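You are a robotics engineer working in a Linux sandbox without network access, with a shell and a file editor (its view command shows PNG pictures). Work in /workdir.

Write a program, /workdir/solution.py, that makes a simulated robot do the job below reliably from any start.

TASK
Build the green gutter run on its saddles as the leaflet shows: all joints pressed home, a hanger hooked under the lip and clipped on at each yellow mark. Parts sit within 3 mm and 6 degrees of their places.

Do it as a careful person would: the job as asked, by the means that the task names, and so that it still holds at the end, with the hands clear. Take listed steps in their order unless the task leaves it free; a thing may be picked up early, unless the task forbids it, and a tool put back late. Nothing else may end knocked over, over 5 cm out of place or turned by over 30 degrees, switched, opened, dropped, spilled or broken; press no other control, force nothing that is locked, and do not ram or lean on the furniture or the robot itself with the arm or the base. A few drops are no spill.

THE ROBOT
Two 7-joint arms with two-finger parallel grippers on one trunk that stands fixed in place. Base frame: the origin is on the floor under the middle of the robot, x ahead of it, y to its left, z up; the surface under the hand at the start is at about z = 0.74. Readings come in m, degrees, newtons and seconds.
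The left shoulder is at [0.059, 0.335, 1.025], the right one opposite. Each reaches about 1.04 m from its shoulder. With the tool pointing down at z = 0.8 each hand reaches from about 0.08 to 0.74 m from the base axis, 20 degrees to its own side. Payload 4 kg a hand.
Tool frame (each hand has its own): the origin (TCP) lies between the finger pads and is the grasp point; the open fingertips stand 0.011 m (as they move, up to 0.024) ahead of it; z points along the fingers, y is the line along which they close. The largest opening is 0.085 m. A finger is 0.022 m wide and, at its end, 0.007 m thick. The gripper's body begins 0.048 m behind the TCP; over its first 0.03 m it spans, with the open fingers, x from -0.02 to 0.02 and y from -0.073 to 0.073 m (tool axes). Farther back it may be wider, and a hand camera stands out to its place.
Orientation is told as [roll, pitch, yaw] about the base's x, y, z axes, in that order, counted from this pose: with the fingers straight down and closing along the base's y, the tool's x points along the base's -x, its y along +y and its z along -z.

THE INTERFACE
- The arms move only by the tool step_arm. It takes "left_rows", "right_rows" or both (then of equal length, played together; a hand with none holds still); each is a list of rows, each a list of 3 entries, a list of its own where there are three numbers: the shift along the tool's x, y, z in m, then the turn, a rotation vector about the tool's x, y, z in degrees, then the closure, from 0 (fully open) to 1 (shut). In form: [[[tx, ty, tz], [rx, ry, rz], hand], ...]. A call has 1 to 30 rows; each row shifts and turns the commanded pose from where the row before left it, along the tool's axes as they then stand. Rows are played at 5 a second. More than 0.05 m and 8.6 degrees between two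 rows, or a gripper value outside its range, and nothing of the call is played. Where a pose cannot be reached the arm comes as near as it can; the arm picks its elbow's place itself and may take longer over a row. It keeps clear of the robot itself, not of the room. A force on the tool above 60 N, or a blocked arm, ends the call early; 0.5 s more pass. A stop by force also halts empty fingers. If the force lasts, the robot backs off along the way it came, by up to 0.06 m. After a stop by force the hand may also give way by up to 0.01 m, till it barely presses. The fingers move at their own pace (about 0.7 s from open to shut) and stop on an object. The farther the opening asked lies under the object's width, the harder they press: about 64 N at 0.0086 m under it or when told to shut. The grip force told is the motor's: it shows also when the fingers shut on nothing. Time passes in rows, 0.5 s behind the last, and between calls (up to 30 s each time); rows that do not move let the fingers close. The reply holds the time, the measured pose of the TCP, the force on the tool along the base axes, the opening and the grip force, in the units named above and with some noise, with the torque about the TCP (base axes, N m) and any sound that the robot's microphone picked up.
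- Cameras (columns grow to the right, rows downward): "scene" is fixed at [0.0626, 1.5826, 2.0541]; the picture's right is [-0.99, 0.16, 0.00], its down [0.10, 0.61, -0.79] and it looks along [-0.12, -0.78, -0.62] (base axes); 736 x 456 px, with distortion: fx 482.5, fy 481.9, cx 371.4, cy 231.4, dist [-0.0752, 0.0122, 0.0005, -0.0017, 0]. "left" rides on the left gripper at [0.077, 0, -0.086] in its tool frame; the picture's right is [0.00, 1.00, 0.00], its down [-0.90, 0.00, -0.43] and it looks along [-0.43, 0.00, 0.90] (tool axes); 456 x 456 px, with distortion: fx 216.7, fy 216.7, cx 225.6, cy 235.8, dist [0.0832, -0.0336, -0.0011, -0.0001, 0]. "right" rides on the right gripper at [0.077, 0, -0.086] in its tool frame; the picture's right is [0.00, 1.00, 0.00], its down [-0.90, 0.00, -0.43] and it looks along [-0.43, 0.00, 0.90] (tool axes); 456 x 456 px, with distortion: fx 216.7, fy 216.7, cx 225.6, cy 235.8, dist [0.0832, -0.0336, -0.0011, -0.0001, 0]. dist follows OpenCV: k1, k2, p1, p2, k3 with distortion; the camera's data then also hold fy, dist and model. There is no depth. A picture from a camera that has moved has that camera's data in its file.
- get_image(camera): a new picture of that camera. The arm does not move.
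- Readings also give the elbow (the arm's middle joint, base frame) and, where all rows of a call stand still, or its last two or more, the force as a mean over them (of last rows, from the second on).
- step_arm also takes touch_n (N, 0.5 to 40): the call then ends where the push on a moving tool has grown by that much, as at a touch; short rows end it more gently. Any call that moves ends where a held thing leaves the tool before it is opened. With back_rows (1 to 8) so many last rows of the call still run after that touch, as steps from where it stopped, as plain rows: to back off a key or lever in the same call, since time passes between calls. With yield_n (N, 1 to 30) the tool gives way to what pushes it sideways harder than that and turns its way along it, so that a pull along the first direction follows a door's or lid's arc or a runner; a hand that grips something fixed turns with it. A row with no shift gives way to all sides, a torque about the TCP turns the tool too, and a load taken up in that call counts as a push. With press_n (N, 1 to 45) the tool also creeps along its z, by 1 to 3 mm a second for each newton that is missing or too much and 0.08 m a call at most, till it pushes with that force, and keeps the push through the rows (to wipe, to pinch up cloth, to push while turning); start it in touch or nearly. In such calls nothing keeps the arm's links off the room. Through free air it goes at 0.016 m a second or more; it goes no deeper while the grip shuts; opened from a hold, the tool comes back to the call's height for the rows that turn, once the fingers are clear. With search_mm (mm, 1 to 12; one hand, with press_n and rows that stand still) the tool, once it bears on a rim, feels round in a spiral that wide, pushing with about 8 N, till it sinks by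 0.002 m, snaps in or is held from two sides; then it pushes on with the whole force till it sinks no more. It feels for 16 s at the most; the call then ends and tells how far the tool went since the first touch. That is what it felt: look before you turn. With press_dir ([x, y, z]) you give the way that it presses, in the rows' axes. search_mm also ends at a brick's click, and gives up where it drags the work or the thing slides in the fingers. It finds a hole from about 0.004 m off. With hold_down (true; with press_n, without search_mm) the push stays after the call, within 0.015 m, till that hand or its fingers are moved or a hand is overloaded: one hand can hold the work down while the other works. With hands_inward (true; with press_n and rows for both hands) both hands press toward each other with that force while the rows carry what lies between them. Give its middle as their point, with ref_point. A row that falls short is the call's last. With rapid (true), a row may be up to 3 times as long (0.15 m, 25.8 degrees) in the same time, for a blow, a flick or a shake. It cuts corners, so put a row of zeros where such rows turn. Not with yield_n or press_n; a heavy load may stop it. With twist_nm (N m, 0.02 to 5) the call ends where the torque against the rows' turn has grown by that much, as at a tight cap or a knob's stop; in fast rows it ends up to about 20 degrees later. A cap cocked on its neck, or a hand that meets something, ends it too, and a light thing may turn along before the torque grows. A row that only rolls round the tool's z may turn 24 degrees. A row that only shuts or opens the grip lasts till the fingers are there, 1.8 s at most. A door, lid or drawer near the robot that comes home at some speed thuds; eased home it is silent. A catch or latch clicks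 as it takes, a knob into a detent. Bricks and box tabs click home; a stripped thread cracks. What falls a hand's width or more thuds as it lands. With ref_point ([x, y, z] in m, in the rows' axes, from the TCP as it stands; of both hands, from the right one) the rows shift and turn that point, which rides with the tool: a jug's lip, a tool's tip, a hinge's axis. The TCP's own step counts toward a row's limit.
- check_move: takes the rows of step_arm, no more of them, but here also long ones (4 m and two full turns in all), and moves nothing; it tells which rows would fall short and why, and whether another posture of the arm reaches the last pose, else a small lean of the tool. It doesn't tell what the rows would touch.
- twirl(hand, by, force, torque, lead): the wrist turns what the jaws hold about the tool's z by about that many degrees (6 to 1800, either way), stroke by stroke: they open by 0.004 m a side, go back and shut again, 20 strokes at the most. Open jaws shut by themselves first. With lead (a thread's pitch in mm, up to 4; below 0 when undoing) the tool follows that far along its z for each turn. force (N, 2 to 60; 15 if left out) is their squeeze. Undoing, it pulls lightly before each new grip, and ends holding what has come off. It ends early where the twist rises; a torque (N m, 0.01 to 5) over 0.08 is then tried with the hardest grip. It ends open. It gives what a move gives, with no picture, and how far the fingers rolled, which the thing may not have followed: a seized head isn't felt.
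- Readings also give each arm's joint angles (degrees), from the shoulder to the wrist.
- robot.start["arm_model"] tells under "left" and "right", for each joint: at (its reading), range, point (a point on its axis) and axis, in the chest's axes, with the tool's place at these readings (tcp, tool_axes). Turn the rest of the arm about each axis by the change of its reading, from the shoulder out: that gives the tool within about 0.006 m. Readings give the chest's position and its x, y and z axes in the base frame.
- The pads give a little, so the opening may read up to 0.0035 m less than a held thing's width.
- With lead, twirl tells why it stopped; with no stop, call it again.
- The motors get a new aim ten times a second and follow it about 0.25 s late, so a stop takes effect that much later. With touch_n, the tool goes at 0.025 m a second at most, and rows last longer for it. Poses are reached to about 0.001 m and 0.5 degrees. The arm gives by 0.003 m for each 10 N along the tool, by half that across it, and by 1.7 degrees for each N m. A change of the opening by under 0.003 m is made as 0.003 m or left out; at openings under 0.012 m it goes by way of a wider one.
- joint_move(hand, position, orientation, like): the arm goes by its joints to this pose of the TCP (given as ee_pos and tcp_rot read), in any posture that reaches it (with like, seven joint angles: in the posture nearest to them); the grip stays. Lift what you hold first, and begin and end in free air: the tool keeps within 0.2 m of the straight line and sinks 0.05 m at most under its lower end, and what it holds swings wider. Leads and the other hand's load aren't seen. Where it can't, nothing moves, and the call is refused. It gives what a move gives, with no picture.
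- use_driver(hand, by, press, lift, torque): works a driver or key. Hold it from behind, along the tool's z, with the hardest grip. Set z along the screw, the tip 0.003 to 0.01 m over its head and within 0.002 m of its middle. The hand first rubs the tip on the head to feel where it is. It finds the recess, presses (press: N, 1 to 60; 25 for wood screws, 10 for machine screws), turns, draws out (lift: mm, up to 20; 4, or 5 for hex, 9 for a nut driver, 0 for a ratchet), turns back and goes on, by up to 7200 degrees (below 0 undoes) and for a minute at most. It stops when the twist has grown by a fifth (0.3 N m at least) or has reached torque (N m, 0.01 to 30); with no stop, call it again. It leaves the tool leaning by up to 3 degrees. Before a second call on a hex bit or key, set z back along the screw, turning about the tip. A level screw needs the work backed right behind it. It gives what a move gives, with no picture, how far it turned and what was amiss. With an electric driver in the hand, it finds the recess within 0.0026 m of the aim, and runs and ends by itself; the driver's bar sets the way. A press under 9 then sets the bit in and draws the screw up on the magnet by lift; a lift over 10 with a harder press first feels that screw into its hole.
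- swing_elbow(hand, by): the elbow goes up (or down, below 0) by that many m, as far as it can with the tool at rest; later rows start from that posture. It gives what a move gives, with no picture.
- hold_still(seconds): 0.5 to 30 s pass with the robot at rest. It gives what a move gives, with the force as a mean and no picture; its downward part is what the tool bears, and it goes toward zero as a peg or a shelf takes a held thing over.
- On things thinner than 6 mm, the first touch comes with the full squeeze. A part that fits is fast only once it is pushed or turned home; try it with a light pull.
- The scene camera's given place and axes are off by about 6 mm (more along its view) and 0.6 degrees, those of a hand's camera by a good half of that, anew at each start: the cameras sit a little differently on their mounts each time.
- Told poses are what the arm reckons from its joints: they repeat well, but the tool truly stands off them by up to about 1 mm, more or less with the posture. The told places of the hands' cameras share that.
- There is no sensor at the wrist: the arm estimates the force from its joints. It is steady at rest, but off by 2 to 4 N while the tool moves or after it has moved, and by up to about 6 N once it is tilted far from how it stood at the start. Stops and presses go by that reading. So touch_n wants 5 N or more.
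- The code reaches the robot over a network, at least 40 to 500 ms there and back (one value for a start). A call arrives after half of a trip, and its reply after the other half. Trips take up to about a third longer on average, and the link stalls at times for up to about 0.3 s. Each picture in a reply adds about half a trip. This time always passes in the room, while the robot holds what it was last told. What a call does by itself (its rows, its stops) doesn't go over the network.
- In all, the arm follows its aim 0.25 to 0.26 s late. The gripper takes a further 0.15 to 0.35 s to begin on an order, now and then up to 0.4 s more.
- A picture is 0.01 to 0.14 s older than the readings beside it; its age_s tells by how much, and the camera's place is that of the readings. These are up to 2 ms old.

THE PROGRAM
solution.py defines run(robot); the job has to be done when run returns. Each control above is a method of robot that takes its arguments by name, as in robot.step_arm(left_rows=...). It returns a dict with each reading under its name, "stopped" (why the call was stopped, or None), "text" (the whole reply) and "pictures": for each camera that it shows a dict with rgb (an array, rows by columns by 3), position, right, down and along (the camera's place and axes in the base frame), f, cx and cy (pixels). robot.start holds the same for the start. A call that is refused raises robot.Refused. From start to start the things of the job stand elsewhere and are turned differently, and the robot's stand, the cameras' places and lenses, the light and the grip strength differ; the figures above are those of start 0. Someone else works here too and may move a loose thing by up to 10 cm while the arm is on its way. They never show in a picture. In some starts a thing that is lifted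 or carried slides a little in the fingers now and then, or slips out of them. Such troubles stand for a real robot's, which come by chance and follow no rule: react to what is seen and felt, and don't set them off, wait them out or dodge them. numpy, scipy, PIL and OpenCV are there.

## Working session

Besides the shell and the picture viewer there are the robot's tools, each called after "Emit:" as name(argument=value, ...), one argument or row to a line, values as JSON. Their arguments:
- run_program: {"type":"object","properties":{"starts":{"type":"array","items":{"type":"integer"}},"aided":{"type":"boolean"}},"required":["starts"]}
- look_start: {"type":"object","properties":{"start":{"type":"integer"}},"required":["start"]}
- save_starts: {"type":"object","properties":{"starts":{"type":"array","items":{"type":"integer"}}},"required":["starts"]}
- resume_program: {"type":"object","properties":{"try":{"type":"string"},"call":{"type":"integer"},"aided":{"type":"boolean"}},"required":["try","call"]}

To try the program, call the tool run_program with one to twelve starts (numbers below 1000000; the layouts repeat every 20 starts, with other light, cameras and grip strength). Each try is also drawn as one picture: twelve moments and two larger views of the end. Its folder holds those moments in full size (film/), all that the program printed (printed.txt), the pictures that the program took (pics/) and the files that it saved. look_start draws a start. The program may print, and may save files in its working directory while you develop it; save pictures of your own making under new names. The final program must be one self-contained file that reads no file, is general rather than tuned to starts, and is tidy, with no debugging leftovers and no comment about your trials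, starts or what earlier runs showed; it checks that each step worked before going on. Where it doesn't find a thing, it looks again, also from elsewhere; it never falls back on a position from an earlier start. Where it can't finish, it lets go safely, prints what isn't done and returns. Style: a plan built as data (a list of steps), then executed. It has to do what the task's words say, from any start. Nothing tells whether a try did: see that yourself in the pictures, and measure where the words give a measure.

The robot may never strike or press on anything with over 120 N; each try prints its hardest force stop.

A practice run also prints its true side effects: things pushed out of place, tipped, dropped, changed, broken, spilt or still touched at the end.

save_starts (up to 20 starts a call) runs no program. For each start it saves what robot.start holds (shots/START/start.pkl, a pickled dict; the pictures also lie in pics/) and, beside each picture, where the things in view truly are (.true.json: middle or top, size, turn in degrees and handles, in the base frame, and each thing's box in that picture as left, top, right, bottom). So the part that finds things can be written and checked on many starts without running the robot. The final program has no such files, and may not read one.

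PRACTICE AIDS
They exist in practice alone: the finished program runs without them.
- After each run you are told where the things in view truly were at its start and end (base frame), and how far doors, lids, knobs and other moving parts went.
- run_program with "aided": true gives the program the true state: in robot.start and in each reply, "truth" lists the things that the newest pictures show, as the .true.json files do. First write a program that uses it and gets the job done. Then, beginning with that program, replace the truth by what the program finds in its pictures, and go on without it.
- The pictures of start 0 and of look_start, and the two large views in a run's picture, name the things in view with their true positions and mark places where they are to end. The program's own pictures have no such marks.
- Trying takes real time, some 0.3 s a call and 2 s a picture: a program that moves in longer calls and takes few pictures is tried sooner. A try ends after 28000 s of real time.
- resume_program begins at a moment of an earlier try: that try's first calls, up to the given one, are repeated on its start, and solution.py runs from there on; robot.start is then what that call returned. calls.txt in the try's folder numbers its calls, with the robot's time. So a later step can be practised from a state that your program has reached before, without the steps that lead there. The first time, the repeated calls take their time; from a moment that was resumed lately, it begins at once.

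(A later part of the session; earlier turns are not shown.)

```bash
cd /workdir; ls runs/124_start530; cat runs/124_start530/printed.txt; wc -l runs/124_start530/calls.txt; ls runs/124_start530/pics | wc -l
```

```text
calls.txt
film
film.png
pics
printed.txt
solution.py
press the joiner onto the long gutter: the joiner is not in sight
press on the left cap: the left cap catches on the way in
press on the left cap: the left cap has slipped out of the hand
press on the left cap: the fingers missed the left cap
press on the left cap: the left cap is not in sight
press on the left cap: the left cap is not in sight
not done: press on the left cap; press on the right cap; see that each hanger sits at its mark; set the run in its place on the saddles
650 runs/124_start530/calls.txt
422
```

View /workdir/runs/124_start530/film.png

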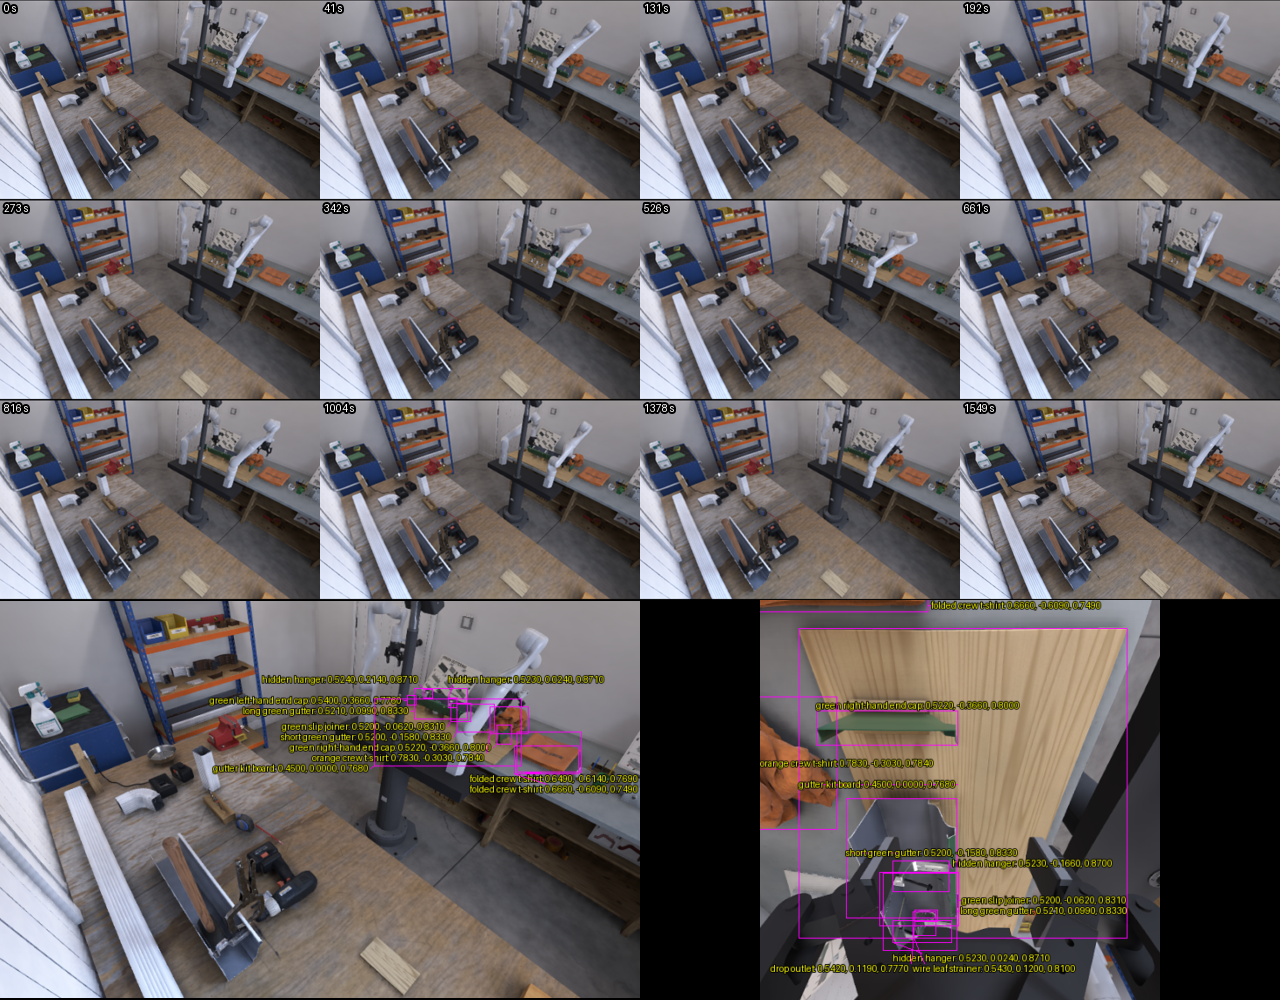

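```bash
cd /workdir; ls runs/124_start530/pics | grep png | tail -90 | tr '\n' ' '; echo; sed -n '500,650p' runs/124_start530/calls.txt | cut -c1-110 | awk 'NR%1==0' | head -160
```

```text
407_left.png 409_left.png 412_left.png 415_left.png 434_left.png 435_right.png 437_left.png 438_right.png 441_left.png 447_left.png 452_left.png 454_left.png 457_left.png 459_left.png 465_left.png 468_left.png 477_right.png 479_right.png 509_left.png 510_right.png 512_left.png 513_right.png 534_left.png 535_right.png 537_left.png 538_right.png 540_left.png 542_left.png 546_left.png 548_left.png 552_left.png 558_left.png 566_left.png 567_right.png 569_left.png 570_right.png 573_left.png 575_left.png 578_left.png 580_left.png 583_left.png 585_left.png 599_left.png 600_right.png 603_left.png 604_right.png 606_left.png 608_left.png 610_left.png 612_left.png 614_left.png 616_left.png 618_left.png 620_left.png 623_left.png 625_left.png 627_left.png 629_left.png 632_right.png 634_right.png 636_right.png 638_right.png 640_right.png 642_right.png 644_right.png 647_right.png 650_left.png 651_right.png 653_left.png 654_right.png 656_left.png 658_left.png 660_left.png 662_left.png 664_left.png 666_left.png 668_left.png 670_left.png 673_left.png 675_left.png 677_left.png 679_left.png 682_right.png 684_right.png 686_right.png 688_right.png 690_right.png 692_right.png 694_right.png 696_right.png 
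500 1080.0 s step_arm
501 1080.1 s get_image
502 1081.8 s step_arm
503 1088.6 s joint_move
504 1090.8 s step_arm
505 1090.9 s get_image
506 1094.6 s step_arm
507 1094.7 s get_image
508 1110.3 s check_move
509 1114.2 s step_arm
510 1114.2 s get_image
511 1116.1 s step_arm
512 1117.1 s step_arm
513 1119.5 s step_arm
514 1120.9 s step_arm
515 1126.5 s step_arm
516 1126.6 s get_image
517 1128.3 s step_arm
518 1129.8 s step_arm
519 1146.9 s step_arm
520 1147.9 s step_arm
521 1149.5 s step_arm
522 1151.3 s step_arm
523 1156.1 s step_arm
524 1156.2 s get_image
525 1156.3 s get_image
526 1158.8 s step_arm
527 1158.8 s get_image
528 1158.9 s get_image
529 1162.2 s step_arm
530 1166.0 s step_arm
531 1166.1 s get_image
532 1170.4 s step_arm
533 1170.5 s get_image
534 1172.9 s step_arm
535 1173.0 s get_image
536 1176.7 s step_arm
537 1176.7 s get_image
538 1195.3 s check_move
539 1198.1 s step_arm
540 1198.2 s get_image
541 1203.9 s step_arm
542 1204.0 s get_image
543 1205.8 s step_arm
544 1209.9 s joint_move
545 1215.6 s step_arm
546 1217.1 s step_arm
547 1218.1 s step_arm
548 1220.6 s step_arm
549 1222.0 s step_arm
550 1223.2 s step_arm
551 1224.0 s step_arm
552 1225.5 s step_arm
553 1226.9 s step_arm
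554 1228.5 s step_arm
555 1233.8 s step_arm
556 1233.9 s get_image
557 1234.0 s get_image
558 1236.3 s step_arm
559 1236.4 s get_image
560 1236.5 s get_image
561 1241.8 s step_arm
562 1241.8 s get_image
563 1246.2 s step_arm
564 1246.2 s get_image
565 1248.6 s step_arm
566 1248.7 s get_image
567 1252.4 s step_arm
568 1252.5 s get_image
569 1274.2 s step_arm
570 1274.3 s get_image
571 1278.4 s step_arm
572 1278.5 s get_image
573 1280.6 s step_arm
574 1280.7 s get_image
575 1284.5 s step_arm
576 1284.6 s get_image
577 1306.5 s step_arm
578 1306.5 s get_image
579 1310.9 s step_arm
580 1311.0 s get_image
581 1313.5 s step_arm
582 1313.6 s get_image
583 1317.7 s step_arm
584 1317.8 s get_image
585 1335.0 s step_arm
586 1338.8 s step_arm
587 1338.9 s get_image
588 1343.2 s step_arm
589 1343.3 s get_image
590 1345.6 s step_arm
591 1345.7 s get_image
592 1349.4 s step_arm
593 1349.5 s get_image
594 1367.5 s step_arm
595 1367.5 s get_image
596 1371.7 s step_arm
597 1371.8 s get_image
598 1374.0 s step_arm
599 1374.1 s get_image
600 1377.8 s step_arm
601 1377.9 s get_image
602 1393.8 s step_arm
603 1398.2 s step_arm
604 1398.3 s get_image
605 1398.4 s get_image
606 1400.9 s step_arm
607 1400.9 s get_image
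608 1401.1 s get_image
609 1406.4 s step_arm
610 1406.5 s get_image
611 1410.8 s step_arm
612 1410.8 s get_image
613 1413.2 s step_arm
614 1413.3 s get_image
615 1417.4 s step_arm
616 1417.5 s get_image
617 1435.2 s step_arm
618 1435.3 s get_image
619 1439.5 s step_arm
620 1439.5 s get_image
621 1441.6 s step_arm
622 1441.7 s get_image
623 1445.4 s step_arm
624 1445.5 s get_image
625 1464.1 s step_arm
626 1464.1 s get_image
627 1468.4 s step_arm
628 1468.5 s get_image
629 1471.0 s step_arm
630 1471.0 s get_image
631 1474.7 s step_arm
632 1474.8 s get_image
633 1493.1 s step_arm
634 1496.9 s step_arm
635 1497.0 s get_image
636 1501.3 s step_arm
637 1501.4 s get_image
638 1503.7 s step_arm
639 1503.8 s get_image
640 1507.5 s step_arm
641 1507.7 s get_image
642 1524.9 s step_arm
643 1524.9 s get_image
644 1529.1 s step_arm
645 1529.2 s get_image
646 1531.5 s step_arm
647 1531.5 s get_image
648 1535.6 s step_arm
649 1535.7 s get_image
650 1549.0 s step_arm
```

```bash
cd /workdir; cat src/h_bench.py
```

```text
# ---------------------------------------------------------------- looking and moving

# Places looked at first, for each hand: a spot on the board, the tool's lean about x and y, and its yaw.
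SURVEY = [(((-90, 220), (0, 0, 90)), ((-90, -200), (0, 0, 90))),
          (((-110, 220), (0, -12, 180)), ((-110, -200), (0, 15, 180))),
          (((-70, 300), (0, 0, 270)), ((-90, -200), (25, 0, 270))),
          (((-110, 40), (20, 0, 270)), ((-90, -400), (0, 0, 270))),
          (((-110, 40), (0, 12, 180)), ((-110, -400), (0, -12, 180))),
          (((-110, 40), (-25, 0, 90)), ((-90, -400), (-25, 0, 90)))]


class Bench:
    """What is known of the things on the board, and the ways to look at them and to move among them."""

    def __init__(self, robot):
        self.rig = Rig(robot)
        self.left, self.right = self.rig.arms
        self.board, self.long = Thing("board", board_shape()), Thing("long gutter", gutter_shape(LONG, HOLE))
        self.parts, self.run = kit(), [self.long]  # run: all that is joined together
        self.home = None  # the long gutter's place in the board's frame
        self.marks = []  # where along the run the hangers go
        self.posted = []  # hands that stand at the run to back it
        self.misses = []  # tool poses at which a grip has failed

    @property
    def things(self):
        return [thing for thing in (self.board, self.long, *self.parts) if thing.T is not None]

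    @property
    def level(self):
        return self.board.T[2, 3] + BOARD_TOP

    @property
    def off_saddles(self):
        x, _, z = (inv(self.board.T @ self.home) @ self.long.T)[:3, 3]
        return abs(z) > 1 or abs(x) > 6

    def without(self, *things):
        return [thing for thing in self.things if thing not in things]

    def named(self, name):
        return next(part for part in self.parts if part.name == name)

    # ---- moving

    def way(self, arm, goal, sag=0):
        """Up, across and down to a tool pose, no higher than the things under the way call for."""
        margin = 6 if arm.load else 16
        relief, points = Relief(self.without(arm.load), margin), arm.bulk
        a, b, ways = stance(arm.aim), stance(goal), []
        for corners in ([], [np.r_[a[0], b[1:]]], [np.r_[b[0], a[1:]]]):
            stances, height = [a, *corners, b], max(a[2], b[2])
            for p, q in zip(stances, stances[1:]):
                for s in np.linspace(p, q, int(np.linalg.norm((q - p) * (1, 1, 0, 2, 2, 2)) / 6) + 2):
                    height = max(height, s[2] + margin + sag - relief.room(apply(from_stance(s), points)))
            ways.append((height + 8 * len(corners), [from_stance(np.r_[s[:2], height, s[3:]]) for s in stances]))
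        poses = [arm.aim, *min(ways, key=lambda entry: entry[0])[1], goal]
        return [T for last, T in zip(poses, poses[1:]) if max(apart(last, T)) > 0.5] or [goal]

    def travel(self, arm, goal, sag=0):
        """Takes a hand to a tool pose in free air, after the other hand has made room.

        sag is how much lower than believed its load may hang."""
        other, goal = arm.other, arm.bent(goal)
        if not other.load and other not in self.posted and arm.sign * (goal[1, 3] - other.T[1, 3]) < 300:
            self.park(other)
        for afresh in (arm.twisted and not arm.load, True):
            if afresh:
                arm.go(at(z=max(0, self.level + 310 - arm.T[2, 3])) @ arm.aim)
                self.unwind(arm)
            try:
                arm.go(*self.way(arm, goal, sag), speed=150 if arm.load else 220)
            finally:
                arm.note_free()
            if apart(arm.T, goal)[0] < 8 and apart(arm.T, goal)[1] < 4:
                return
            if afresh or "out of reach" not in self.rig.now["text"]:
                break
        raise Trouble(f"the {arm.side} hand does not reach its place")

    def unwind(self, arm):
        """Brings an arm to the posture in which its wrist can turn the tool freely both ways."""
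        for x, y, z, lean in ((0.55, 0.22, 1.1, 15), (0.45, 0.3, 1.08, 0), (0.5, 0.35, 1.15, 0), (0.55, 0.4, 1.05, 10)):
            try:
                self.rig.call("joint_move", hand=arm.side, position=[x, arm.sign * y, z], orientation=[0, -lean, 180],
                              like=[0, 15, 0, 85, 0, 80, 0])
            except self.rig.robot.Refused:
                continue
            arm.note_free()
            return
        raise Trouble(f"the {arm.side} arm finds no way to its working posture")

    def park(self, arm):
        y, z = self.board.T[1:3, 3]
        arm.go(*self.way(arm, at(430, y - 100 + arm.sign * 450, z + 250) @ down(180)), speed=220)
        arm.note_free()

    def raise_hands(self):
        self.posted = []
        self.rig.go({arm: [at(z=max(0, self.level + 175 - arm.T[2, 3])) @ arm.aim] for arm in self.rig.arms}, speed=150)
        for arm in self.rig.arms:
            arm.note_free()

    def withdraw(self, arm, by=70):
        arm.aim = arm.T
        arm.go(arm.aim @ at(z=-by), speed=100)
        arm.note_free()

    # ---- looking

    def viewpoint(self, arm, spot, lean_and_yaw, distance=265):
        """A tool pose, as near as can be to this lean, from which the camera has a spot amid its clear field."""
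        relief = Relief(self.things, 20)
        changes = [(x, y, far) for x in range(-30, 31, 10) for y in range(-30, 31, 10) for far in range(0, 150, 15)]
        for x, y, far in sorted(changes, key=lambda change: np.hypot(*change[:2]) + change[2] / 5):
            back = -EYE - (distance + far) * vec(-0.15, 0, 0.99)
            T = from_stance(np.r_[spot, vec(x, y, 0) + lean_and_yaw]) @ at(*back)
            if arm.reaches(T) and relief.room(apply(T, hand_shape(85).cloud)) > 15:
                return T
        raise Trouble(f"the {arm.side} hand cannot look there")

    def find_board(self):
        views = list(self.rig.first_views)
        for arm in self.rig.arms:
            self.unwind(arm)
        for shift in (0, 170, -170):
            self.rig.go({arm: [at(500, arm.sign * 220 + shift, 1120) @ leaning(28)] for arm in self.rig.arms})
            views += [self.rig.look(arm) for arm in self.rig.arms]
            search = Search(views, [], vec(250, -550, 780), vec(900, 650, 890), 5)
            if search.find([self.long, self.board], 788) > GLIMPSED:
                return
        raise Trouble("the long gutter is not in sight")

    def survey(self):
        self.find_board()
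        views = {arm: [] for arm in self.rig.arms}
        for stations in SURVEY:
            self.rig.go({arm: [self.viewpoint(arm, apply(self.board.T, (*spot, BOARD_TOP)), attitude, 280)]
                         for arm, (spot, attitude) in zip(views, stations)}, pause=2)
            for arm in views:
                views[arm].append(self.rig.look(arm))
        for arm in views:
            arm.note_free()
        self.take_stock(views)
        self.inspect()  # the run's place is noted from where it is checked later, so that the views' errors cancel
        self.note_home()

    def note_home(self):
        """The run belongs where the long gutter lies at first, and square in the saddles."""
        self.home = at(*(inv(self.board.T) @ self.long.T)[:3, 3])

    def take_stock(self, views):
        """Calibrates the cameras and finds everything, from each hand's views."""
        xs, ys = np.meshgrid(*(np.arange(low + 6, high - 6) for low, high in (BOARD_X, BOARD_Y)), indexing="ij")
        grid = apply(self.board.T, np.stack([xs, ys, np.full_like(xs, BOARD_TOP)], -1))
        for arm in views:
            arm.camera.wood = np.median([view.wood_tone() for view in views[arm]], axis=0)
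        level = np.mean([calibrate(arm.camera, views[arm], grid, self.level) for arm in views])
        views = sum(views.values(), [])
        heading = np.degrees(np.arctan2(self.board.T[1, 0], self.board.T[0, 0]))
        self.board.T = self.long.T = at(*self.board.T[:2, 3], level - BOARD_TOP) @ turn("z", heading)
        fit([self.long, self.board], views, [], vec(8, 8, 0.01, 0.001, 0.001, 2), reaches=(12, 9, 5, 3, 2))
        fit([self.board], views, self.things, vec(2, 2, 0.01, 0.001, 0.001, 0.5))
        if self.track_run(views) < SEEN:
            raise Trouble("the long gutter is not where it seemed to be")
        self.note_home()
        for cap in (part for part in self.parts if part.slot is not None):
            cap.T = self.board.T @ cap.slot
            if fit([cap], views, self.things, vec(4, 2, 1, 3, 1, 2)) < SEEN:
                cap.T = None
        search = self.search(views, self.things)
        for part in self.parts:
            if part.T is None:
                if search.find([part], self.level) > FOUND:
                    search.strike_out(part)
                else:
                    part.T = None
        self.marks = yellow_marks(self.long, views, self.without(self.long))

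    def search(self, views, known, middle=None):
        if middle is None:
            points = apply(self.board.T, self.board.shape.cloud)
            return Search(views, known, points.min(axis=0) - (30, 30, 0), points.max(axis=0) + (30, 30, 60))
        return Search(views, known, np.r_[middle[:2] - 190, self.level - 15], np.r_[middle[:2] + 190, self.level + 160])

    def place_run(self, T):
        self.long.T = T
        for part in self.run[1:]:
            part.T = T @ part.seat

    def track_run(self, views, slack=vec(1.5, 2.5, 0.01, 0.001, 0.001, 0.3), **how):
        """Corrects where the run lies, by its green parts."""
        before, green = self.long.T, [thing for thing in self.run if GREEN in thing.shape.stuff]
        agree = fit(green, views, self.things, slack, before @ at(20, -80, 0), **how)
        self.place_run(self.long.T if agree > SEEN else before)
        return agree

    def inspect(self):
        """Looks along the run, and finds it and the board anew: the run may have slid, rolled or been knocked aside."""
        views = []
        for ys, attitude in (((150, -200), (0, -25, 180)), ((60, -340), (0, 0, 180))):
            goals = {arm: self.viewpoint(arm, apply(self.board.T, (0, y, 0)), attitude, 290)
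                     for arm, y in zip(self.rig.arms, ys)}
            for arm in goals:
                if arm.sign * (arm.T[1, 3] - goals[arm.other][1, 3]) < 180:  # it stands in the other hand's way
                    self.travel(arm, goals[arm])
            self.rig.go({arm: self.way(arm, goal) for arm, goal in goals.items()})
            for arm in goals:
                arm.note_free()
                views.append(self.rig.look(arm))
        fit([self.board], views, self.things, vec(4, 6, 0.01, 0.001, 0.001, 1), reaches=(9, 5, 3, 2))
        home, tried = self.board.T @ self.home, []
        y = (inv(home) @ self.long.T)[1, 3]
        flat, free = vec(4, 6, 0.01, 0.001, 0.001, 1), vec(5, 6, 3, 1, 5, 1.5)
        for start, slack in (*((at(y=y + by), flat) for by in (0, -15, -30, -45, 15)),
                             (at(6, y, 3) @ turn("y", -6), free), (at(-6, y, 3) @ turn("y", 6), free)):
            self.place_run(home @ start)
            agree = self.track_run(views, slack)
            if slack is flat or apart(home, self.long.T)[1] > 3:
                tried.append((agree, self.long.T))
            if agree > 0.5 and slack is flat:
                break
        if max(agree for agree, _ in tried) < SEEN:
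            for guess in self.search(views, self.without(*self.run)).guesses(self.long.shape):
                self.place_run(guess)
                tried.append((self.track_run(views, vec(9, 12, 9, 5, 9, 5), reaches=(15, 12, 9, 5, 3, 2)), self.long.T))
        agree, T = max(tried, key=lambda entry: entry[0])
        self.place_run(T)
        if agree < SEEN:
            raise Trouble("the run is not seen on its saddles")
        return views

    def check_run(self):
        self.inspect()
        if self.off_saddles:
            raise Trouble("the run has been pushed off its saddles")

    def sight(self, arm):
        """Looks at what a hand holds, which may have slid in the fingers, and at the run."""
        view, part, before = self.rig.look(arm), arm.load, arm.load.T
        if arm.likeness.follow(view, part, arm.T) < 0.5:
            part.T = before
            if not part.shape.is_round or (inv(self.long.T) @ before)[2, 3] > 85:  # lower down, the back wall hides it
                raise Trouble(f"the {part.name} is not seen in the hand as it was gripped")
        arm.held = inv(arm.T) @ part.T
        self.track_run([view])

    def sight_across(self, arm):
        """Lets the other hand look at a held cap, which the hand's own camera sees only edge on."""
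        cap, other = arm.load, arm.other
        other.jaws(OPEN)
        self.travel(other, self.viewpoint(other, cap.middle, (38 * arm.sign, 0, 180), 290))
        views, before, middle = [self.rig.look(other)], cap.T, at(*cap.shape.middle)
        self.track_run(views)
        starts = [[at(z=-slide) @ before] for slide in (0, 8, 16, 24, 32)]
        if best_fit([cap], starts, views, self.things, vec(3, 0.2, 4, 2, 4, 0.2), 0.6, reaches=(9, 5, 3, 2)) < SEEN:
            cap.T = before
            raise Trouble(f"the {cap.name} is not seen in the hand")
        slide = unscrew(inv(before @ middle) @ cap.T @ middle) * (1, 0, 1, 0, 1, 0)  # the pads keep it in its plane
        cap.T = before @ middle @ screw(slide) @ inv(middle)
        arm.held = inv(arm.T) @ cap.T

    def sight_swing(self, arm):
        """Looks how far a cap that is pinched by its flared rim has swung about the fingertips."""
        cap, pivot = arm.load, at(*apply(arm.T, (0, 0, fingertip(0) - 4)))
        starts = [[pivot @ turn("z", swing) @ inv(pivot) @ cap.T] for swing in (0, 10, -10)]
        if best_fit([cap], starts, [self.rig.look(arm)], self.things, vec(1, 2, 2, 6, 3, 6), frame=pivot,
                    reaches=(12, 9, 5, 3, 2)) > GLIMPSED:
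            arm.held = inv(arm.T) @ cap.T

    def seek(self, part):
        """Looks for a part around where it was, then all over the board."""
        places = [] if part.last_seen is None else [apply(part.last_seen, part.shape.middle)]
        places += [apply(self.board.T, (-70, y, 0)) for y in (250, 30, -200, -420)]
        for place in places:
            arm = self.left if place[1] > 0 else self.right
            arm.jaws(OPEN)
            views = []
            for attitude in ((-10, 0, 270), (0, -25, 180), (0, 10, 180), (10, 0, 90)):
                self.travel(arm, self.viewpoint(arm, np.r_[place[:2], self.level], attitude, 300))
                views.append(self.rig.look(arm))
            self.track_run(views)
            search = self.search(views, self.things, place)
            tried = [(search.find([part], self.level) + 0.05, part.T)]
            if tried[0][0] < 0.5 or part.shape.is_cage:
                lying = [T for rest, _ in part.rests[1:] for T in search.guesses(part.shape, self.level, rest, 2)]
                tried.append((search.find([part], hunches=[part.last_seen, *lying]), part.T))
            agree, part.T = max(tried, key=lambda entry: entry[0])
            alike = [other for other in self.without(part) if other.name == part.name]
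            if agree > FOUND and all(np.linalg.norm(part.middle - other.middle) > 12 for other in alike):
                # A cage's rings alone seem to fit however it lies.
                if not part.shape.is_cage or search.fit_wires(part):
                    if part.shape.is_round:  # one of its grips is then level, should it lie on its side
                        part.T = spun_like(part.T, turn("y", -90))
                    return
            part.T = None
        raise Trouble(f"the {part.name} is not in sight")
```

```bash
cd /workdir; cat src/j_steps.py
```

```text
# ---------------------------------------------------------------- the steps

SIDE = 15.0  # from the TCP to the flat side of the open gripper
SADDLE = -238.0  # the near face of the short gutter's first saddle
HARDEST = 54  # the most that a joint is pressed with
ATTEMPTS = 5  # at each step
HOOKING = [(-30, 110, 30), (-36, 64, 30), (-47, 63.5, 30), (-52, 65, 30), (-56.5, 67, 22), (-59, 67.5, 15),
           (-58, 67.5, 8), (-55, 67, 4), (-54, 67, 0)]  # the way of a hanger's heel: x, z and tilt


def hanger_place(y, x, z, tilt):
    """A hanger whose heel, the foot of its hook, is at this place, with its back end raised by the tilt."""
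    return at(x, y, z) @ turn("y", -tilt) @ at(58.5, 0, -6)


class Job(Handling):

    # ---- pressing

    def along(self, arm, by):
        """The arm's aim, shifted along the run."""
        return at(*(by * self.long.T[:3, 1])) @ arm.aim

    def end_post(self, arm, yaw, end, gap):
        """Where the side of an open gripper stands square before an end of the run."""
        return self.long.T @ at(8, end + arm.sign * (SIDE + gap), -5) @ down(yaw)

    def stand_by(self, arm, yaw, end):
        arm.jaws(OPEN)
        self.travel(arm, at(z=125) @ self.end_post(arm, yaw, end, 13))
        if self.track_run([self.rig.look(arm)]) < GLIMPSED and arm is self.left:
            raise Trouble("the long gutter is not where it should be")
        post = self.end_post(arm, yaw, end, 13)
        arm.go(at(z=125) @ post, at(z=30) @ post, speed=100)
        if arm.go(post, touch_n=14, may_stop=True):
            raise Trouble("something is in the way at the gutter's end")
        arm.tare()
        self.posted.append(arm)

    def squeeze(self, part, share=1.0, square=(), most=HARDEST):
        """Both hands press toward each other, harder and harder, until a part snaps home. Returns whether it did.

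        With a share under 1, the right hand takes only that much of the push and a saddle the rest.
        The hands that are to stay square work against the tilt that the push gives them."""
        arms, attitudes = self.rig.arms, {arm: arm.aim[:3, :3] for arm in square}
        span = self.left.T[1, 3] - self.right.T[1, 3]
        try:
            for want in range(5, most + 1, 4):
                if self.rig.snaps or self.left.T[1, 3] - self.right.T[1, 3] < span - 22:
                    break
                pushes = vec(*(arm.sign * arm.force @ self.long.T[:3, 1] for arm in arms))
                steps = (0.7 * (want * vec(1, share) - (pushes if share < 1 else pushes.mean()))).clip(-3, 4)
                # An arm that lags far behind its aim soon counts as blocked, so the last push is a brief one.
                last = most == HARDEST and (want > most - 4 or max(apart(arm.T, arm.aim)[0] for arm in arms) > 32)
                if last:
                    steps = max(most - pushes[0], 8) * vec(1, share ** 0.5)
                goals = {arm: self.along(arm, -arm.sign * step) for arm, step in zip(arms, steps.clip(None, 20))}
                for arm, attitude in attitudes.items():
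                    goals[arm] = goals[arm] @ screw(0.7 * unscrew(pose(rotation=arm.T[:3, :3].T @ attitude)))
                ways = {arm: [T] for arm, T in goals.items()}
                if self.rig.go(ways, speed=100 if last else 15, pause=2, may_stop=True) or last:
                    break
        finally:
            if self.rig.snaps:
                self.join(part)
            self.rig.go({arm: [arm.T] for arm in self.rig.arms}, speed=40, pause=2, may_stop=True)
        return part in self.run

    def press_home(self, arm, part, **how):
        """Lifts a sleeve that has come in low till it bears the gutter's end, which sets its height, and presses it on.

        Returns whether it snapped."""
        for _ in range(3):
            arm.go(at(z=4.5) @ arm.aim, speed=10)
            if self.squeeze(part, **how):
                return True
        return False

    def press_down(self, arm, is_home):
        """Presses straight down, harder and harder, until a part is home. Returns whether it is."""
        start = arm.aim
        for _ in range(14):
            if is_home() or arm.force[2] > HARDEST or arm.go(at(z=-4) @ arm.aim, speed=25, may_stop=True):
                break
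        home = is_home()
        arm.go(start, speed=60, may_stop=True)
        return home

    def join(self, part):
        """Counts a part as fixed to the run."""
        part.T = self.long.T @ part.seat
        self.run.append(part)
        self.rig.snaps = 0
        for arm in self.rig.arms:
            arm.load, arm.trail = None, []

    def lies_at(self, part, place, within):
        if part.T is None:
            self.seek(part)
        return part.shape.gap(part.T, self.long.T @ place) < within

    # ---- the leaflet's steps

    def put_joiner(self, joiner):
        """The joiner is held by its lip, and a saddle backs its floor against the other hand's push."""
        left, right = self.rig.arms
        self.take([joiner], [right], [joiner.seat])
        self.stand_by(left, 90, LONG)
        self.bring(right, at(0, -38, -2) @ joiner.seat)
        left.go(self.end_post(left, 90, LONG, 0), speed=20)
        self.slide_on(right, at(z=-2) @ joiner.seat)
        self.shift_run(SADDLE + JOINER + 4 - (inv(self.board.T) @ self.long.T @ joiner.seat)[1, 3])
        if not self.press_home(right, joiner, share=0.53):
            raise Trouble("the joiner does not snap")
        # The press leaves a strain in the grip that can spring the joint; it is let out while the joint is kept shut.
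        left.go(self.along(left, -7), speed=15)
        self.let_go(right)
        self.withdraw(right)
        left.go(self.along(left, 17), speed=20)
        self.place_run(self.long.T @ at(y=-2))
        self.raise_hands()

    def shift_run(self, by):
        """Both hands, which have the run between them, slide it along its saddles."""
        self.rig.go({arm: [self.along(arm, by)] for arm in self.rig.arms}, speed=30, pause=2)
        self.place_run(self.long.T @ at(y=by))

    def slide_on(self, arm, place):
        """Slides the held part along the run into its place, against the other hand.

        Where its rim catches, it is drawn back and tried a little to one side."""
        clear, goal = arm.aim, self.tool_for(arm, place)
        for x, z in ((0, 0), (2, 0), (-2, 0), (0, 2), (2, 2), (-2, 2), (0, -2)):
            aside = at(*self.long.T[:3, :3] @ (x, 0, z))
            arm.go(*([aside @ clear] if x or z else []), aside @ goal, speed=20, pause=2)
            held_apart = sum(hand.sign * (hand.T[1, 3] - hand.aim[1, 3]) for hand in self.rig.arms)
            if held_apart < 7:
                if x or z:
                    arm.go(goal, speed=10)
                return
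            arm.go(aside @ clear, speed=30)
        raise Trouble(f"the {arm.load.name} catches on the way in")

    def put_short(self, short):
        left, right = self.rig.arms
        if not self.lies_at(short, at(y=-4) @ short.seat, 6):
            self.take([short], [right], [short.seat])
            self.stand_by(left, 90, LONG)
            astray = inv(self.board.T @ self.home) @ self.long.T
            saddled = inv(astray) @ at(y=astray[1, 3] - 38) @ short.seat
            self.bring(right, at(z=16) @ saddled)
            right.go(self.tool_for(right, at(z=1.5) @ saddled), touch_n=8, may_stop=True)
            if not self.lies_at(short, saddled, 5):
                raise Trouble("the short gutter does not sink into its saddles")
            right.go(self.tool_for(right, at(0, -36, 1) @ short.seat), speed=20)
            left.go(self.end_post(left, 90, LONG, 0), speed=20)
            self.slide_on(right, at(0, -2, 0.5) @ short.seat)
            self.let_go(right)
            self.withdraw(right)
        else:
            self.stand_by(left, 90, LONG)
            left.go(self.end_post(left, 90, LONG, 0), speed=20)
        end = (inv(self.long.T) @ short.T)[1, 3] - SHORT
        self.stand_by(right, 270, end)
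        right.go(self.end_post(right, 270, end, 0), speed=20)
        self.shift_run(2 - (inv(self.board.T @ self.home) @ self.long.T)[1, 3])
        if not self.squeeze(short):
            raise Trouble("the short gutter does not snap")
        self.rig.go({arm: [self.along(arm, arm.sign * 10)] for arm in self.rig.arms}, speed=30)
        self.raise_hands()

    def read_marks(self):
        for lean, y in ((-35, 0), (-25, 0), (-35, -160), (-35, 160)):
            arm = self.left if y > 0 else self.right
            self.travel(arm, self.viewpoint(arm, apply(self.long.T, (40, y - 257 * (y == 0), 0)), (0, lean, 180), 220))
            views = [self.rig.look(arm)]
            self.track_run(views)
            for gutter in (self.long, self.named("short gutter")):
                for mark in yellow_marks(gutter, views, self.without(gutter)):
                    mark += (inv(self.long.T) @ gutter.T)[1, 3]
                    if all(abs(mark - known) > 20 for known in self.marks):
                        self.marks = sorted([*self.marks, mark])
            if len(self.marks) == 3:
                return
        raise Trouble("the three yellow marks are not found")

    def put_hanger(self, number):
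        y = self.marks[number]
        way = [hanger_place(y, *point) for point in HOOKING]
        hangers = [part for part in self.loose if part.name == "hanger"]
        strayed = [part for part in hangers if part.last_seen is not None]
        arm = self.take(strayed[:1] or hangers, self.rig.arms, [way[0], way[-1]])
        hanger = arm.load
        hanger.seat = hanger_place(y, -55, 67.5, 0)
        self.bring(arm, way[0])
        arm.go(self.tool_for(arm, way[1]), speed=60)
        self.aim_at(arm, way[1])
        arm.go(*(self.tool_for(arm, place) for place in way[2:4]), speed=20, pause=0)
        self.sight(arm)
        arm.go(*(self.tool_for(arm, place) for place in way[3:6]), speed=20, spin=10, pause=0)
        self.sight(arm)
        if np.linalg.norm(arm.force) > 12:
            raise Trouble("the hanger's hook does not go under the lip")
        for place in way[5:]:
            arm.creep(self.tool_for(arm, place), speed=20, spin=10)
        arm.creep(at(z=-5) @ arm.aim, speed=25)
        arm.go(arm.T, speed=40)
        self.let_go(arm)
        self.press_clip(arm, hanger)
        self.align_hanger(hanger)

    def press_clip(self, arm, hanger):
        """Presses a hooked hanger's clip down over the back wall with the shut fingertips, which feel its height."""
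        hanger.T = self.long.T @ hanger.seat
        top = hanger.T @ at(61, 0, 30) @ leaning(15) @ at(z=-fingertip(0))
        self.withdraw(arm, 50)
        arm.jaws(0)
        arm.settle(at(z=20) @ top, speed=100)
        arm.tare()
        arm.go(at(z=-4) @ top, speed=25)
        clipped = self.press_down(arm, lambda: arm.force[2] > 18 and abs(arm.T[2, 3] - top[2, 3]) < 2.5)
        self.withdraw(arm, 60)
        if not clipped:
            hanger.lose()
            raise Trouble("the hanger does not clip on")
        self.join(hanger)

    def off_mark(self, arm, hanger):
        """How far along the run a hanger sits from its mark, whose foot shows under it from either side."""
        gutter = self.long if hanger.seat[1, 3] > -LONG else self.named("short gutter")
        offs, runs = [], []
        arm.jaws(OPEN)
        for lean in (-28, 28):
            self.travel(arm, self.viewpoint(arm, apply(hanger.T, (45, 0, 0)), (lean, -30, 180), 190))
            views = [self.rig.look(arm)]
            self.track_run(views)
            runs.append(self.long.T)
            due, starts = (inv(gutter.T) @ hanger.T)[1, 3], [[hanger.T @ at(y=y)] for y in (0, -7, 7, -14, 14)]
            if best_fit([hanger], starts, views, self.things, vec(1.5, 4, 0.1, 0.1, 0.1, 0.5), 0.42) > SEEN:
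                marks = yellow_marks(gutter, views, self.without(gutter), (14, 16, 18, 20))
                offs += [(inv(gutter.T) @ hanger.T)[1, 3] - mark for mark in marks if abs(mark - due) < 6]
        self.place_run(runs[0] @ screw(unscrew(inv(runs[0]) @ runs[1]) / 2))
        log('ALIGN', np.array(offs))  # DEV
        if not offs:
            raise Trouble("a hanger is not seen at its mark")
        return np.mean(offs)

    def align_hanger(self, hanger):
        """Slides a clipped hanger that sits off its mark along the run, which the other hand holds.

        The shutting fingers pull it aside by the camera's error, which shows in what a slide leaves over."""
        arm, offs = self.right if hanger.seat[1, 3] < -LONG else self.left, []
        for within in (2, 2, 2.2, 2.4, 2.6):
            offs.append(self.off_mark(arm, hanger))
            if abs(offs[-1]) < within:
                return
            place, by = at(y=offs[-1]) @ hanger.seat, offs[-1] + np.clip(0.7 * sum(offs[1:]), -3, 3)
            hanger.T = self.long.T @ place
            self.hold_run(arm.other)
            self.hold(arm, [replace(grip, tool=place @ grip.tool) for grip in hanger.grips])
            self.draw_to({arm: self.long.T @ at(y=-by) @ inv(self.long.T) @ arm.T, arm.other: arm.other.T}, 0.5)
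            self.release_run()
        raise Trouble("a hanger does not come to sit at its mark")

    def align_hangers(self):
        """The hands have worked close by the hangers since these were clipped on."""
        self.check_run()
        for hanger in (part for part in self.run if part.name == "hanger"):
            self.align_hanger(hanger)

    def carry_inward(self, arm):
        """Takes a round part low over the board to the gutter's front: lifted near an edge, it could fall off."""
        x, y, z = (inv(self.long.T) @ arm.load.T)[:3, 3]
        if z > BOARD_TOP + 20 or np.hypot(x + 105, y - HOLE[1]) < 70:
            return
        relief, highest = Relief(self.without(arm.load), 6), arm.aim[2, 3] + 45
        clear_of_run = [at(*self.long.T[:3, :3] @ (-160 - x, 0, 8)) @ arm.aim] if x > -140 else []
        at_front = [self.tool_for(arm, at(front, HOLE[1], BOARD_TOP + 8)) for front in (-105, -120, -140)]
        for goals in clear_of_run, at_front:
            for goal in filter(arm.reaches, goals):
                if relief.room(apply(goal, arm.bulk)) > 6 and all(T[2, 3] < highest for T in self.way(arm, goal)):
                    self.travel(arm, goal)
                    break

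    def lower_into(self, arm, heights):
        """Lowers the held part, by sight, through these heights over its seat and on till it is borne."""
        part = arm.load
        self.carry_inward(arm)
        self.travel(arm, self.tool_for(arm, at(z=heights[0]) @ part.seat))
        for height in heights[1:]:
            self.aim_at(arm, at(z=height) @ part.seat)
        arm.go(self.tool_for(arm, part.seat), touch_n=9, may_stop=True)
        arm.go(arm.T, speed=20)
        if not self.lies_at(part, part.seat, 13):
            raise Trouble(f"the {part.name} does not go in")

    def put_outlet(self, outlet):
        if not self.lies_at(outlet, outlet.seat, 8):
            arm = self.take([outlet], self.rig.arms, [outlet.seat])
            self.lower_into(arm, (125, 90, 36))
            self.let_go(arm, 66)
            outlet.T = self.long.T @ outlet.seat
            arm.go(outlet.T @ at(z=70) @ down(180), speed=60)
        else:
            arm = min(self.rig.arms, key=lambda arm: arm.stretch(outlet.T @ down(180)))
            self.travel(arm, outlet.T @ at(z=150) @ down(180))
        arm.jaws(44)
        arm.go(outlet.T @ at(z=65) @ down(180), speed=60)
        arm.tare()
        arm.go(outlet.T @ at(z=33 + fingertip(44)) @ down(180), speed=25)
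        if not self.press_down(arm, lambda: self.rig.snaps > 0):
            outlet.lose()
            raise Trouble("the outlet does not snap")
        self.join(outlet)
        self.withdraw(arm, 100)
        self.check_run()  # a fingertip that slides off the flange takes the run along

    def put_strainer(self, strainer):
        if not self.lies_at(strainer, strainer.seat, 4):
            arm = self.take([strainer], self.rig.arms, [strainer.seat])
            self.lower_into(arm, (115, 70, 28))
            self.let_go(arm, 68)
            self.withdraw(arm)
            agree = fit([strainer], [self.rig.look(arm)], self.things, vec(2, 2, 5, 4, 4, 0.1))
            if agree < SEEN or not self.lies_at(strainer, strainer.seat, 5):
                strainer.lose()
                raise Trouble("the strainer is not seen in the outlet")
        self.join(strainer)

    def carry_cap(self, arm):
        """Takes a cap to the run's end so low that, should it slip, it meets the board before it leaves the pads."""
        cap = arm.load
        place = at(0, arm.sign * 45, -2) @ cap.seat
        for _ in range(4):
            stand, way = arm.aim, self.way(arm, self.tool_for(arm, place))
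            if arm.go(*way, touch_n=9, may_stop=True):
                arm.go(way[0], speed=30)
            else:
                self.sight_across(arm)
                if cap.shape.gap(arm.held, inv(arm.grip.tool)) < 10:
                    arm.trail = []
                    return
                stand = self.long.T @ at(z=cap.slot[2, 3] + 2) @ place @ arm.grip.tool
            arm.go(at(z=-2) @ stand, touch_n=7, may_stop=True)
            self.let_go(arm, 13)
            arm.settle(stand, speed=30)
            self.grasp(cap, arm, arm.grip, stand)
        raise Trouble(f"the {cap.name} keeps sliding in the fingers")

    def press_cap(self, arm):
        """Presses a held cap on, while the other hand backs the run. If it does not snap, it is drawn back."""
        cap, other = arm.load, arm.other
        if arm is self.left:
            end = self.named("short gutter").seat[1, 3] - SHORT
            self.stand_by(other, 90, end)
            other.go(self.end_post(other, 90, end, 0), speed=20)
        else:
            self.hold(other, cap_grips(self.named("left cap")))
        arm.settle(self.tool_for(arm, at(0, arm.sign * 22, -2) @ cap.seat), speed=40, spin=10)
        arm.tare()
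        self.slide_on(arm, at(0, arm.sign * 1.5, -2) @ cap.seat)
        low = arm.T[2, 3]
        snapped = self.press_home(arm, cap, square=[arm], most=45)
        arm.go(at(z=low + 3 - arm.T[2, 3]) @ arm.aim, speed=10)
        if snapped:
            self.let_go(arm, 15)
        else:
            arm.go(self.tool_for(arm, at(0, arm.sign * 45, 1) @ cap.seat), speed=30)
        if arm is self.left:
            other.go(self.along(other, -10), speed=30)
        else:
            other.jaws(15)
        return snapped

    def put_cap(self, cap):
        arm = self.take([cap], [self.left if cap.name == "left cap" else self.right], [cap.seat])
        for _ in range(3):  # it may slide in the fingers after it has been looked at
            self.carry_cap(arm)
            if self.press_cap(arm):
                return self.raise_hands()
            self.posted = []
            self.withdraw(arm.other)
        raise Trouble(f"the {cap.name} does not snap")

    def carry_run(self, goal):
        """Both hands, which hold the run, take it to a pose in step with each other."""
        start, six = self.long.T, unscrew(inv(self.long.T) @ goal)
        shares = np.linspace(0, 1, int(self.long.shape.gap(start, goal) / 3) + 2)[1:]
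        moves = [start @ screw(share * six) @ inv(start) for share in shares]
        self.rig.go({arm: [move @ arm.aim for move in moves] for arm in self.rig.arms}, pause=0)
        self.place_run(goal)

    def centre_run(self, within=1.2):
        """Sets the run back where the long gutter lay at first, with a hand on the back wall near each end."""
        for leeway in (0, 0.5, 1, 1.5):
            self.inspect()
            home = self.board.T @ self.home
            if max(part.shape.gap(part.T, home @ inv(self.long.T) @ part.T) for part in self.run) < within + leeway:
                return
            for arm in self.rig.arms:
                self.hold_run(arm)
            goals = {arm: home @ inv(self.long.T) @ arm.T for arm in self.rig.arms}
            if self.off_saddles:  # it has to go over their cheeks
                lifted = at(z=max(8, 16 + home[2, 3] - self.long.T[2, 3])) @ self.long.T
                for T in lifted, at(z=14) @ home, at(z=3) @ home:
                    self.carry_run(T)
            self.draw_to(goals, 0.7)
            self.place_run(home)
            self.release_run()
        raise Trouble("the run does not come to lie in its place")

    def stand_clear(self):
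        """Backs both hands out and lays down what they hold."""
        for arm in sorted(self.rig.arms, key=lambda arm: bool(arm.load)):
            if arm.load:
                arm.retrace()
            elif arm.trail:
                arm.aim = arm.T
                arm.jaws(max(arm.width + 16 * (arm.closure == 1), 18))
                self.withdraw(arm)
        if self.home is not None:
            self.raise_hands()
        for arm in self.rig.arms:
            if arm.load:
                self.put_down(arm)
            arm.jaws(OPEN)

    def count_losses(self):
        """After a joint has come apart: finds the part that has to be put on again."""
        views = self.inspect()
        ends = [part for part in self.run[1:] if part.slot is not None]
        gone = [cap for cap in ends if fit([cap], views, self.things, vec(1, 1, 1, 1, 1, 1)) < SEEN]
        for part in gone or [part for part in self.run if part.name in ("joiner", "short gutter")][-1:]:
            self.run.remove(part)
            part.lose()
        self.rig.snaps = self.rig.pops = 0

    def recover(self):
        """Makes ready for another attempt: the hands empty, the run on its saddles."""
        self.stand_clear()
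        if self.rig.pops:
            self.count_losses()
        if self.home is not None:
            self.centre_run(6)


@dataclass
class Step:
    what: str
    action: Callable
    part: str = None  # the part that it puts on the run
    number: int = None  # which hanger
    failures: int = 0
    finished: bool = False

    def done(self, job):
        if self.part is None:
            return self.finished
        return sum(part.name == self.part for part in job.run) > (self.number or 0)

    def carry_out(self, job):
        arguments = [] if self.part is None else [job.named(self.part) if self.number is None else self.number]
        self.action(job, *arguments)
        if job.rig.pops:
            raise Trouble("a joint has come apart")
        self.finished = True


def plan():
    return [Step("find the board and the parts", Job.survey),
            Step("press the joiner onto the long gutter", Job.put_joiner, "joiner"),
            Step("press the short gutter into the joiner", Job.put_short, "short gutter"),
            Step("find the yellow marks", Job.read_marks),
            *(Step(f"hook and clip on hanger {number + 1}", Job.put_hanger, "hanger", number) for number in range(3)),
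            Step("press the outlet into its hole", Job.put_outlet, "outlet"),
            Step("set the strainer into the outlet", Job.put_strainer, "strainer"),
            Step("press on the left cap", Job.put_cap, "left cap"),
            Step("press on the right cap", Job.put_cap, "right cap"),
            Step("see that each hanger sits at its mark", Job.align_hangers),
            Step("set the run in its place on the saddles", Job.centre_run)]


def execute(job, steps):
    """Carries out the steps in their order; after a trouble it goes on with the first one that is not done."""
    troubled, refused = False, job.rig.robot.Refused
    while todo := [step for step in steps if not step.done(job)]:
        step = todo[0]
        if step.failures == ATTEMPTS:
            with suppress(Trouble, refused):
                job.stand_clear()
            print("not done:", "; ".join(step.what for step in todo))
            return
        try:
            if troubled:
                job.recover()
            else:
                step.carry_out(job)
            troubled = False
        except (Trouble, refused) as trouble:
            print(f"{step.what}: {trouble}")
            troubled = True
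            step.failures += 1
    print("the gutter run is built")


def run(robot):
    execute(Job(robot), plan())
```

```bash
cd /workdir; cat > /tmp/mont.py <<'E'
import sys
from PIL import Image, ImageDraw
d=sys.argv[1]; names=sys.argv[2:]
import glob
ims=[]
for n in names:
    f=glob.glob(f'runs/{d}/pics/{int(n):03d}_*.png')[0]
    im=Image.open(f).convert('RGB').resize((400,400)); ImageDraw.Draw(im).text((4,4),f.split('/')[-1],fill=(255,255,0)); ims.append(im)
c=4; r=(len(ims)+c-1)//c
M=Image.new('RGB',(400*c,400*r))
for i,im in enumerate(ims): M.paste(im,(400*(i%c),400*(i//c)))
M.save('/tmp/m.png')
E
python3 /tmp/mont.py 124_start530 447 452 454 457 459 465 468 477 479 509 510 512
```

```text
(no output)
```

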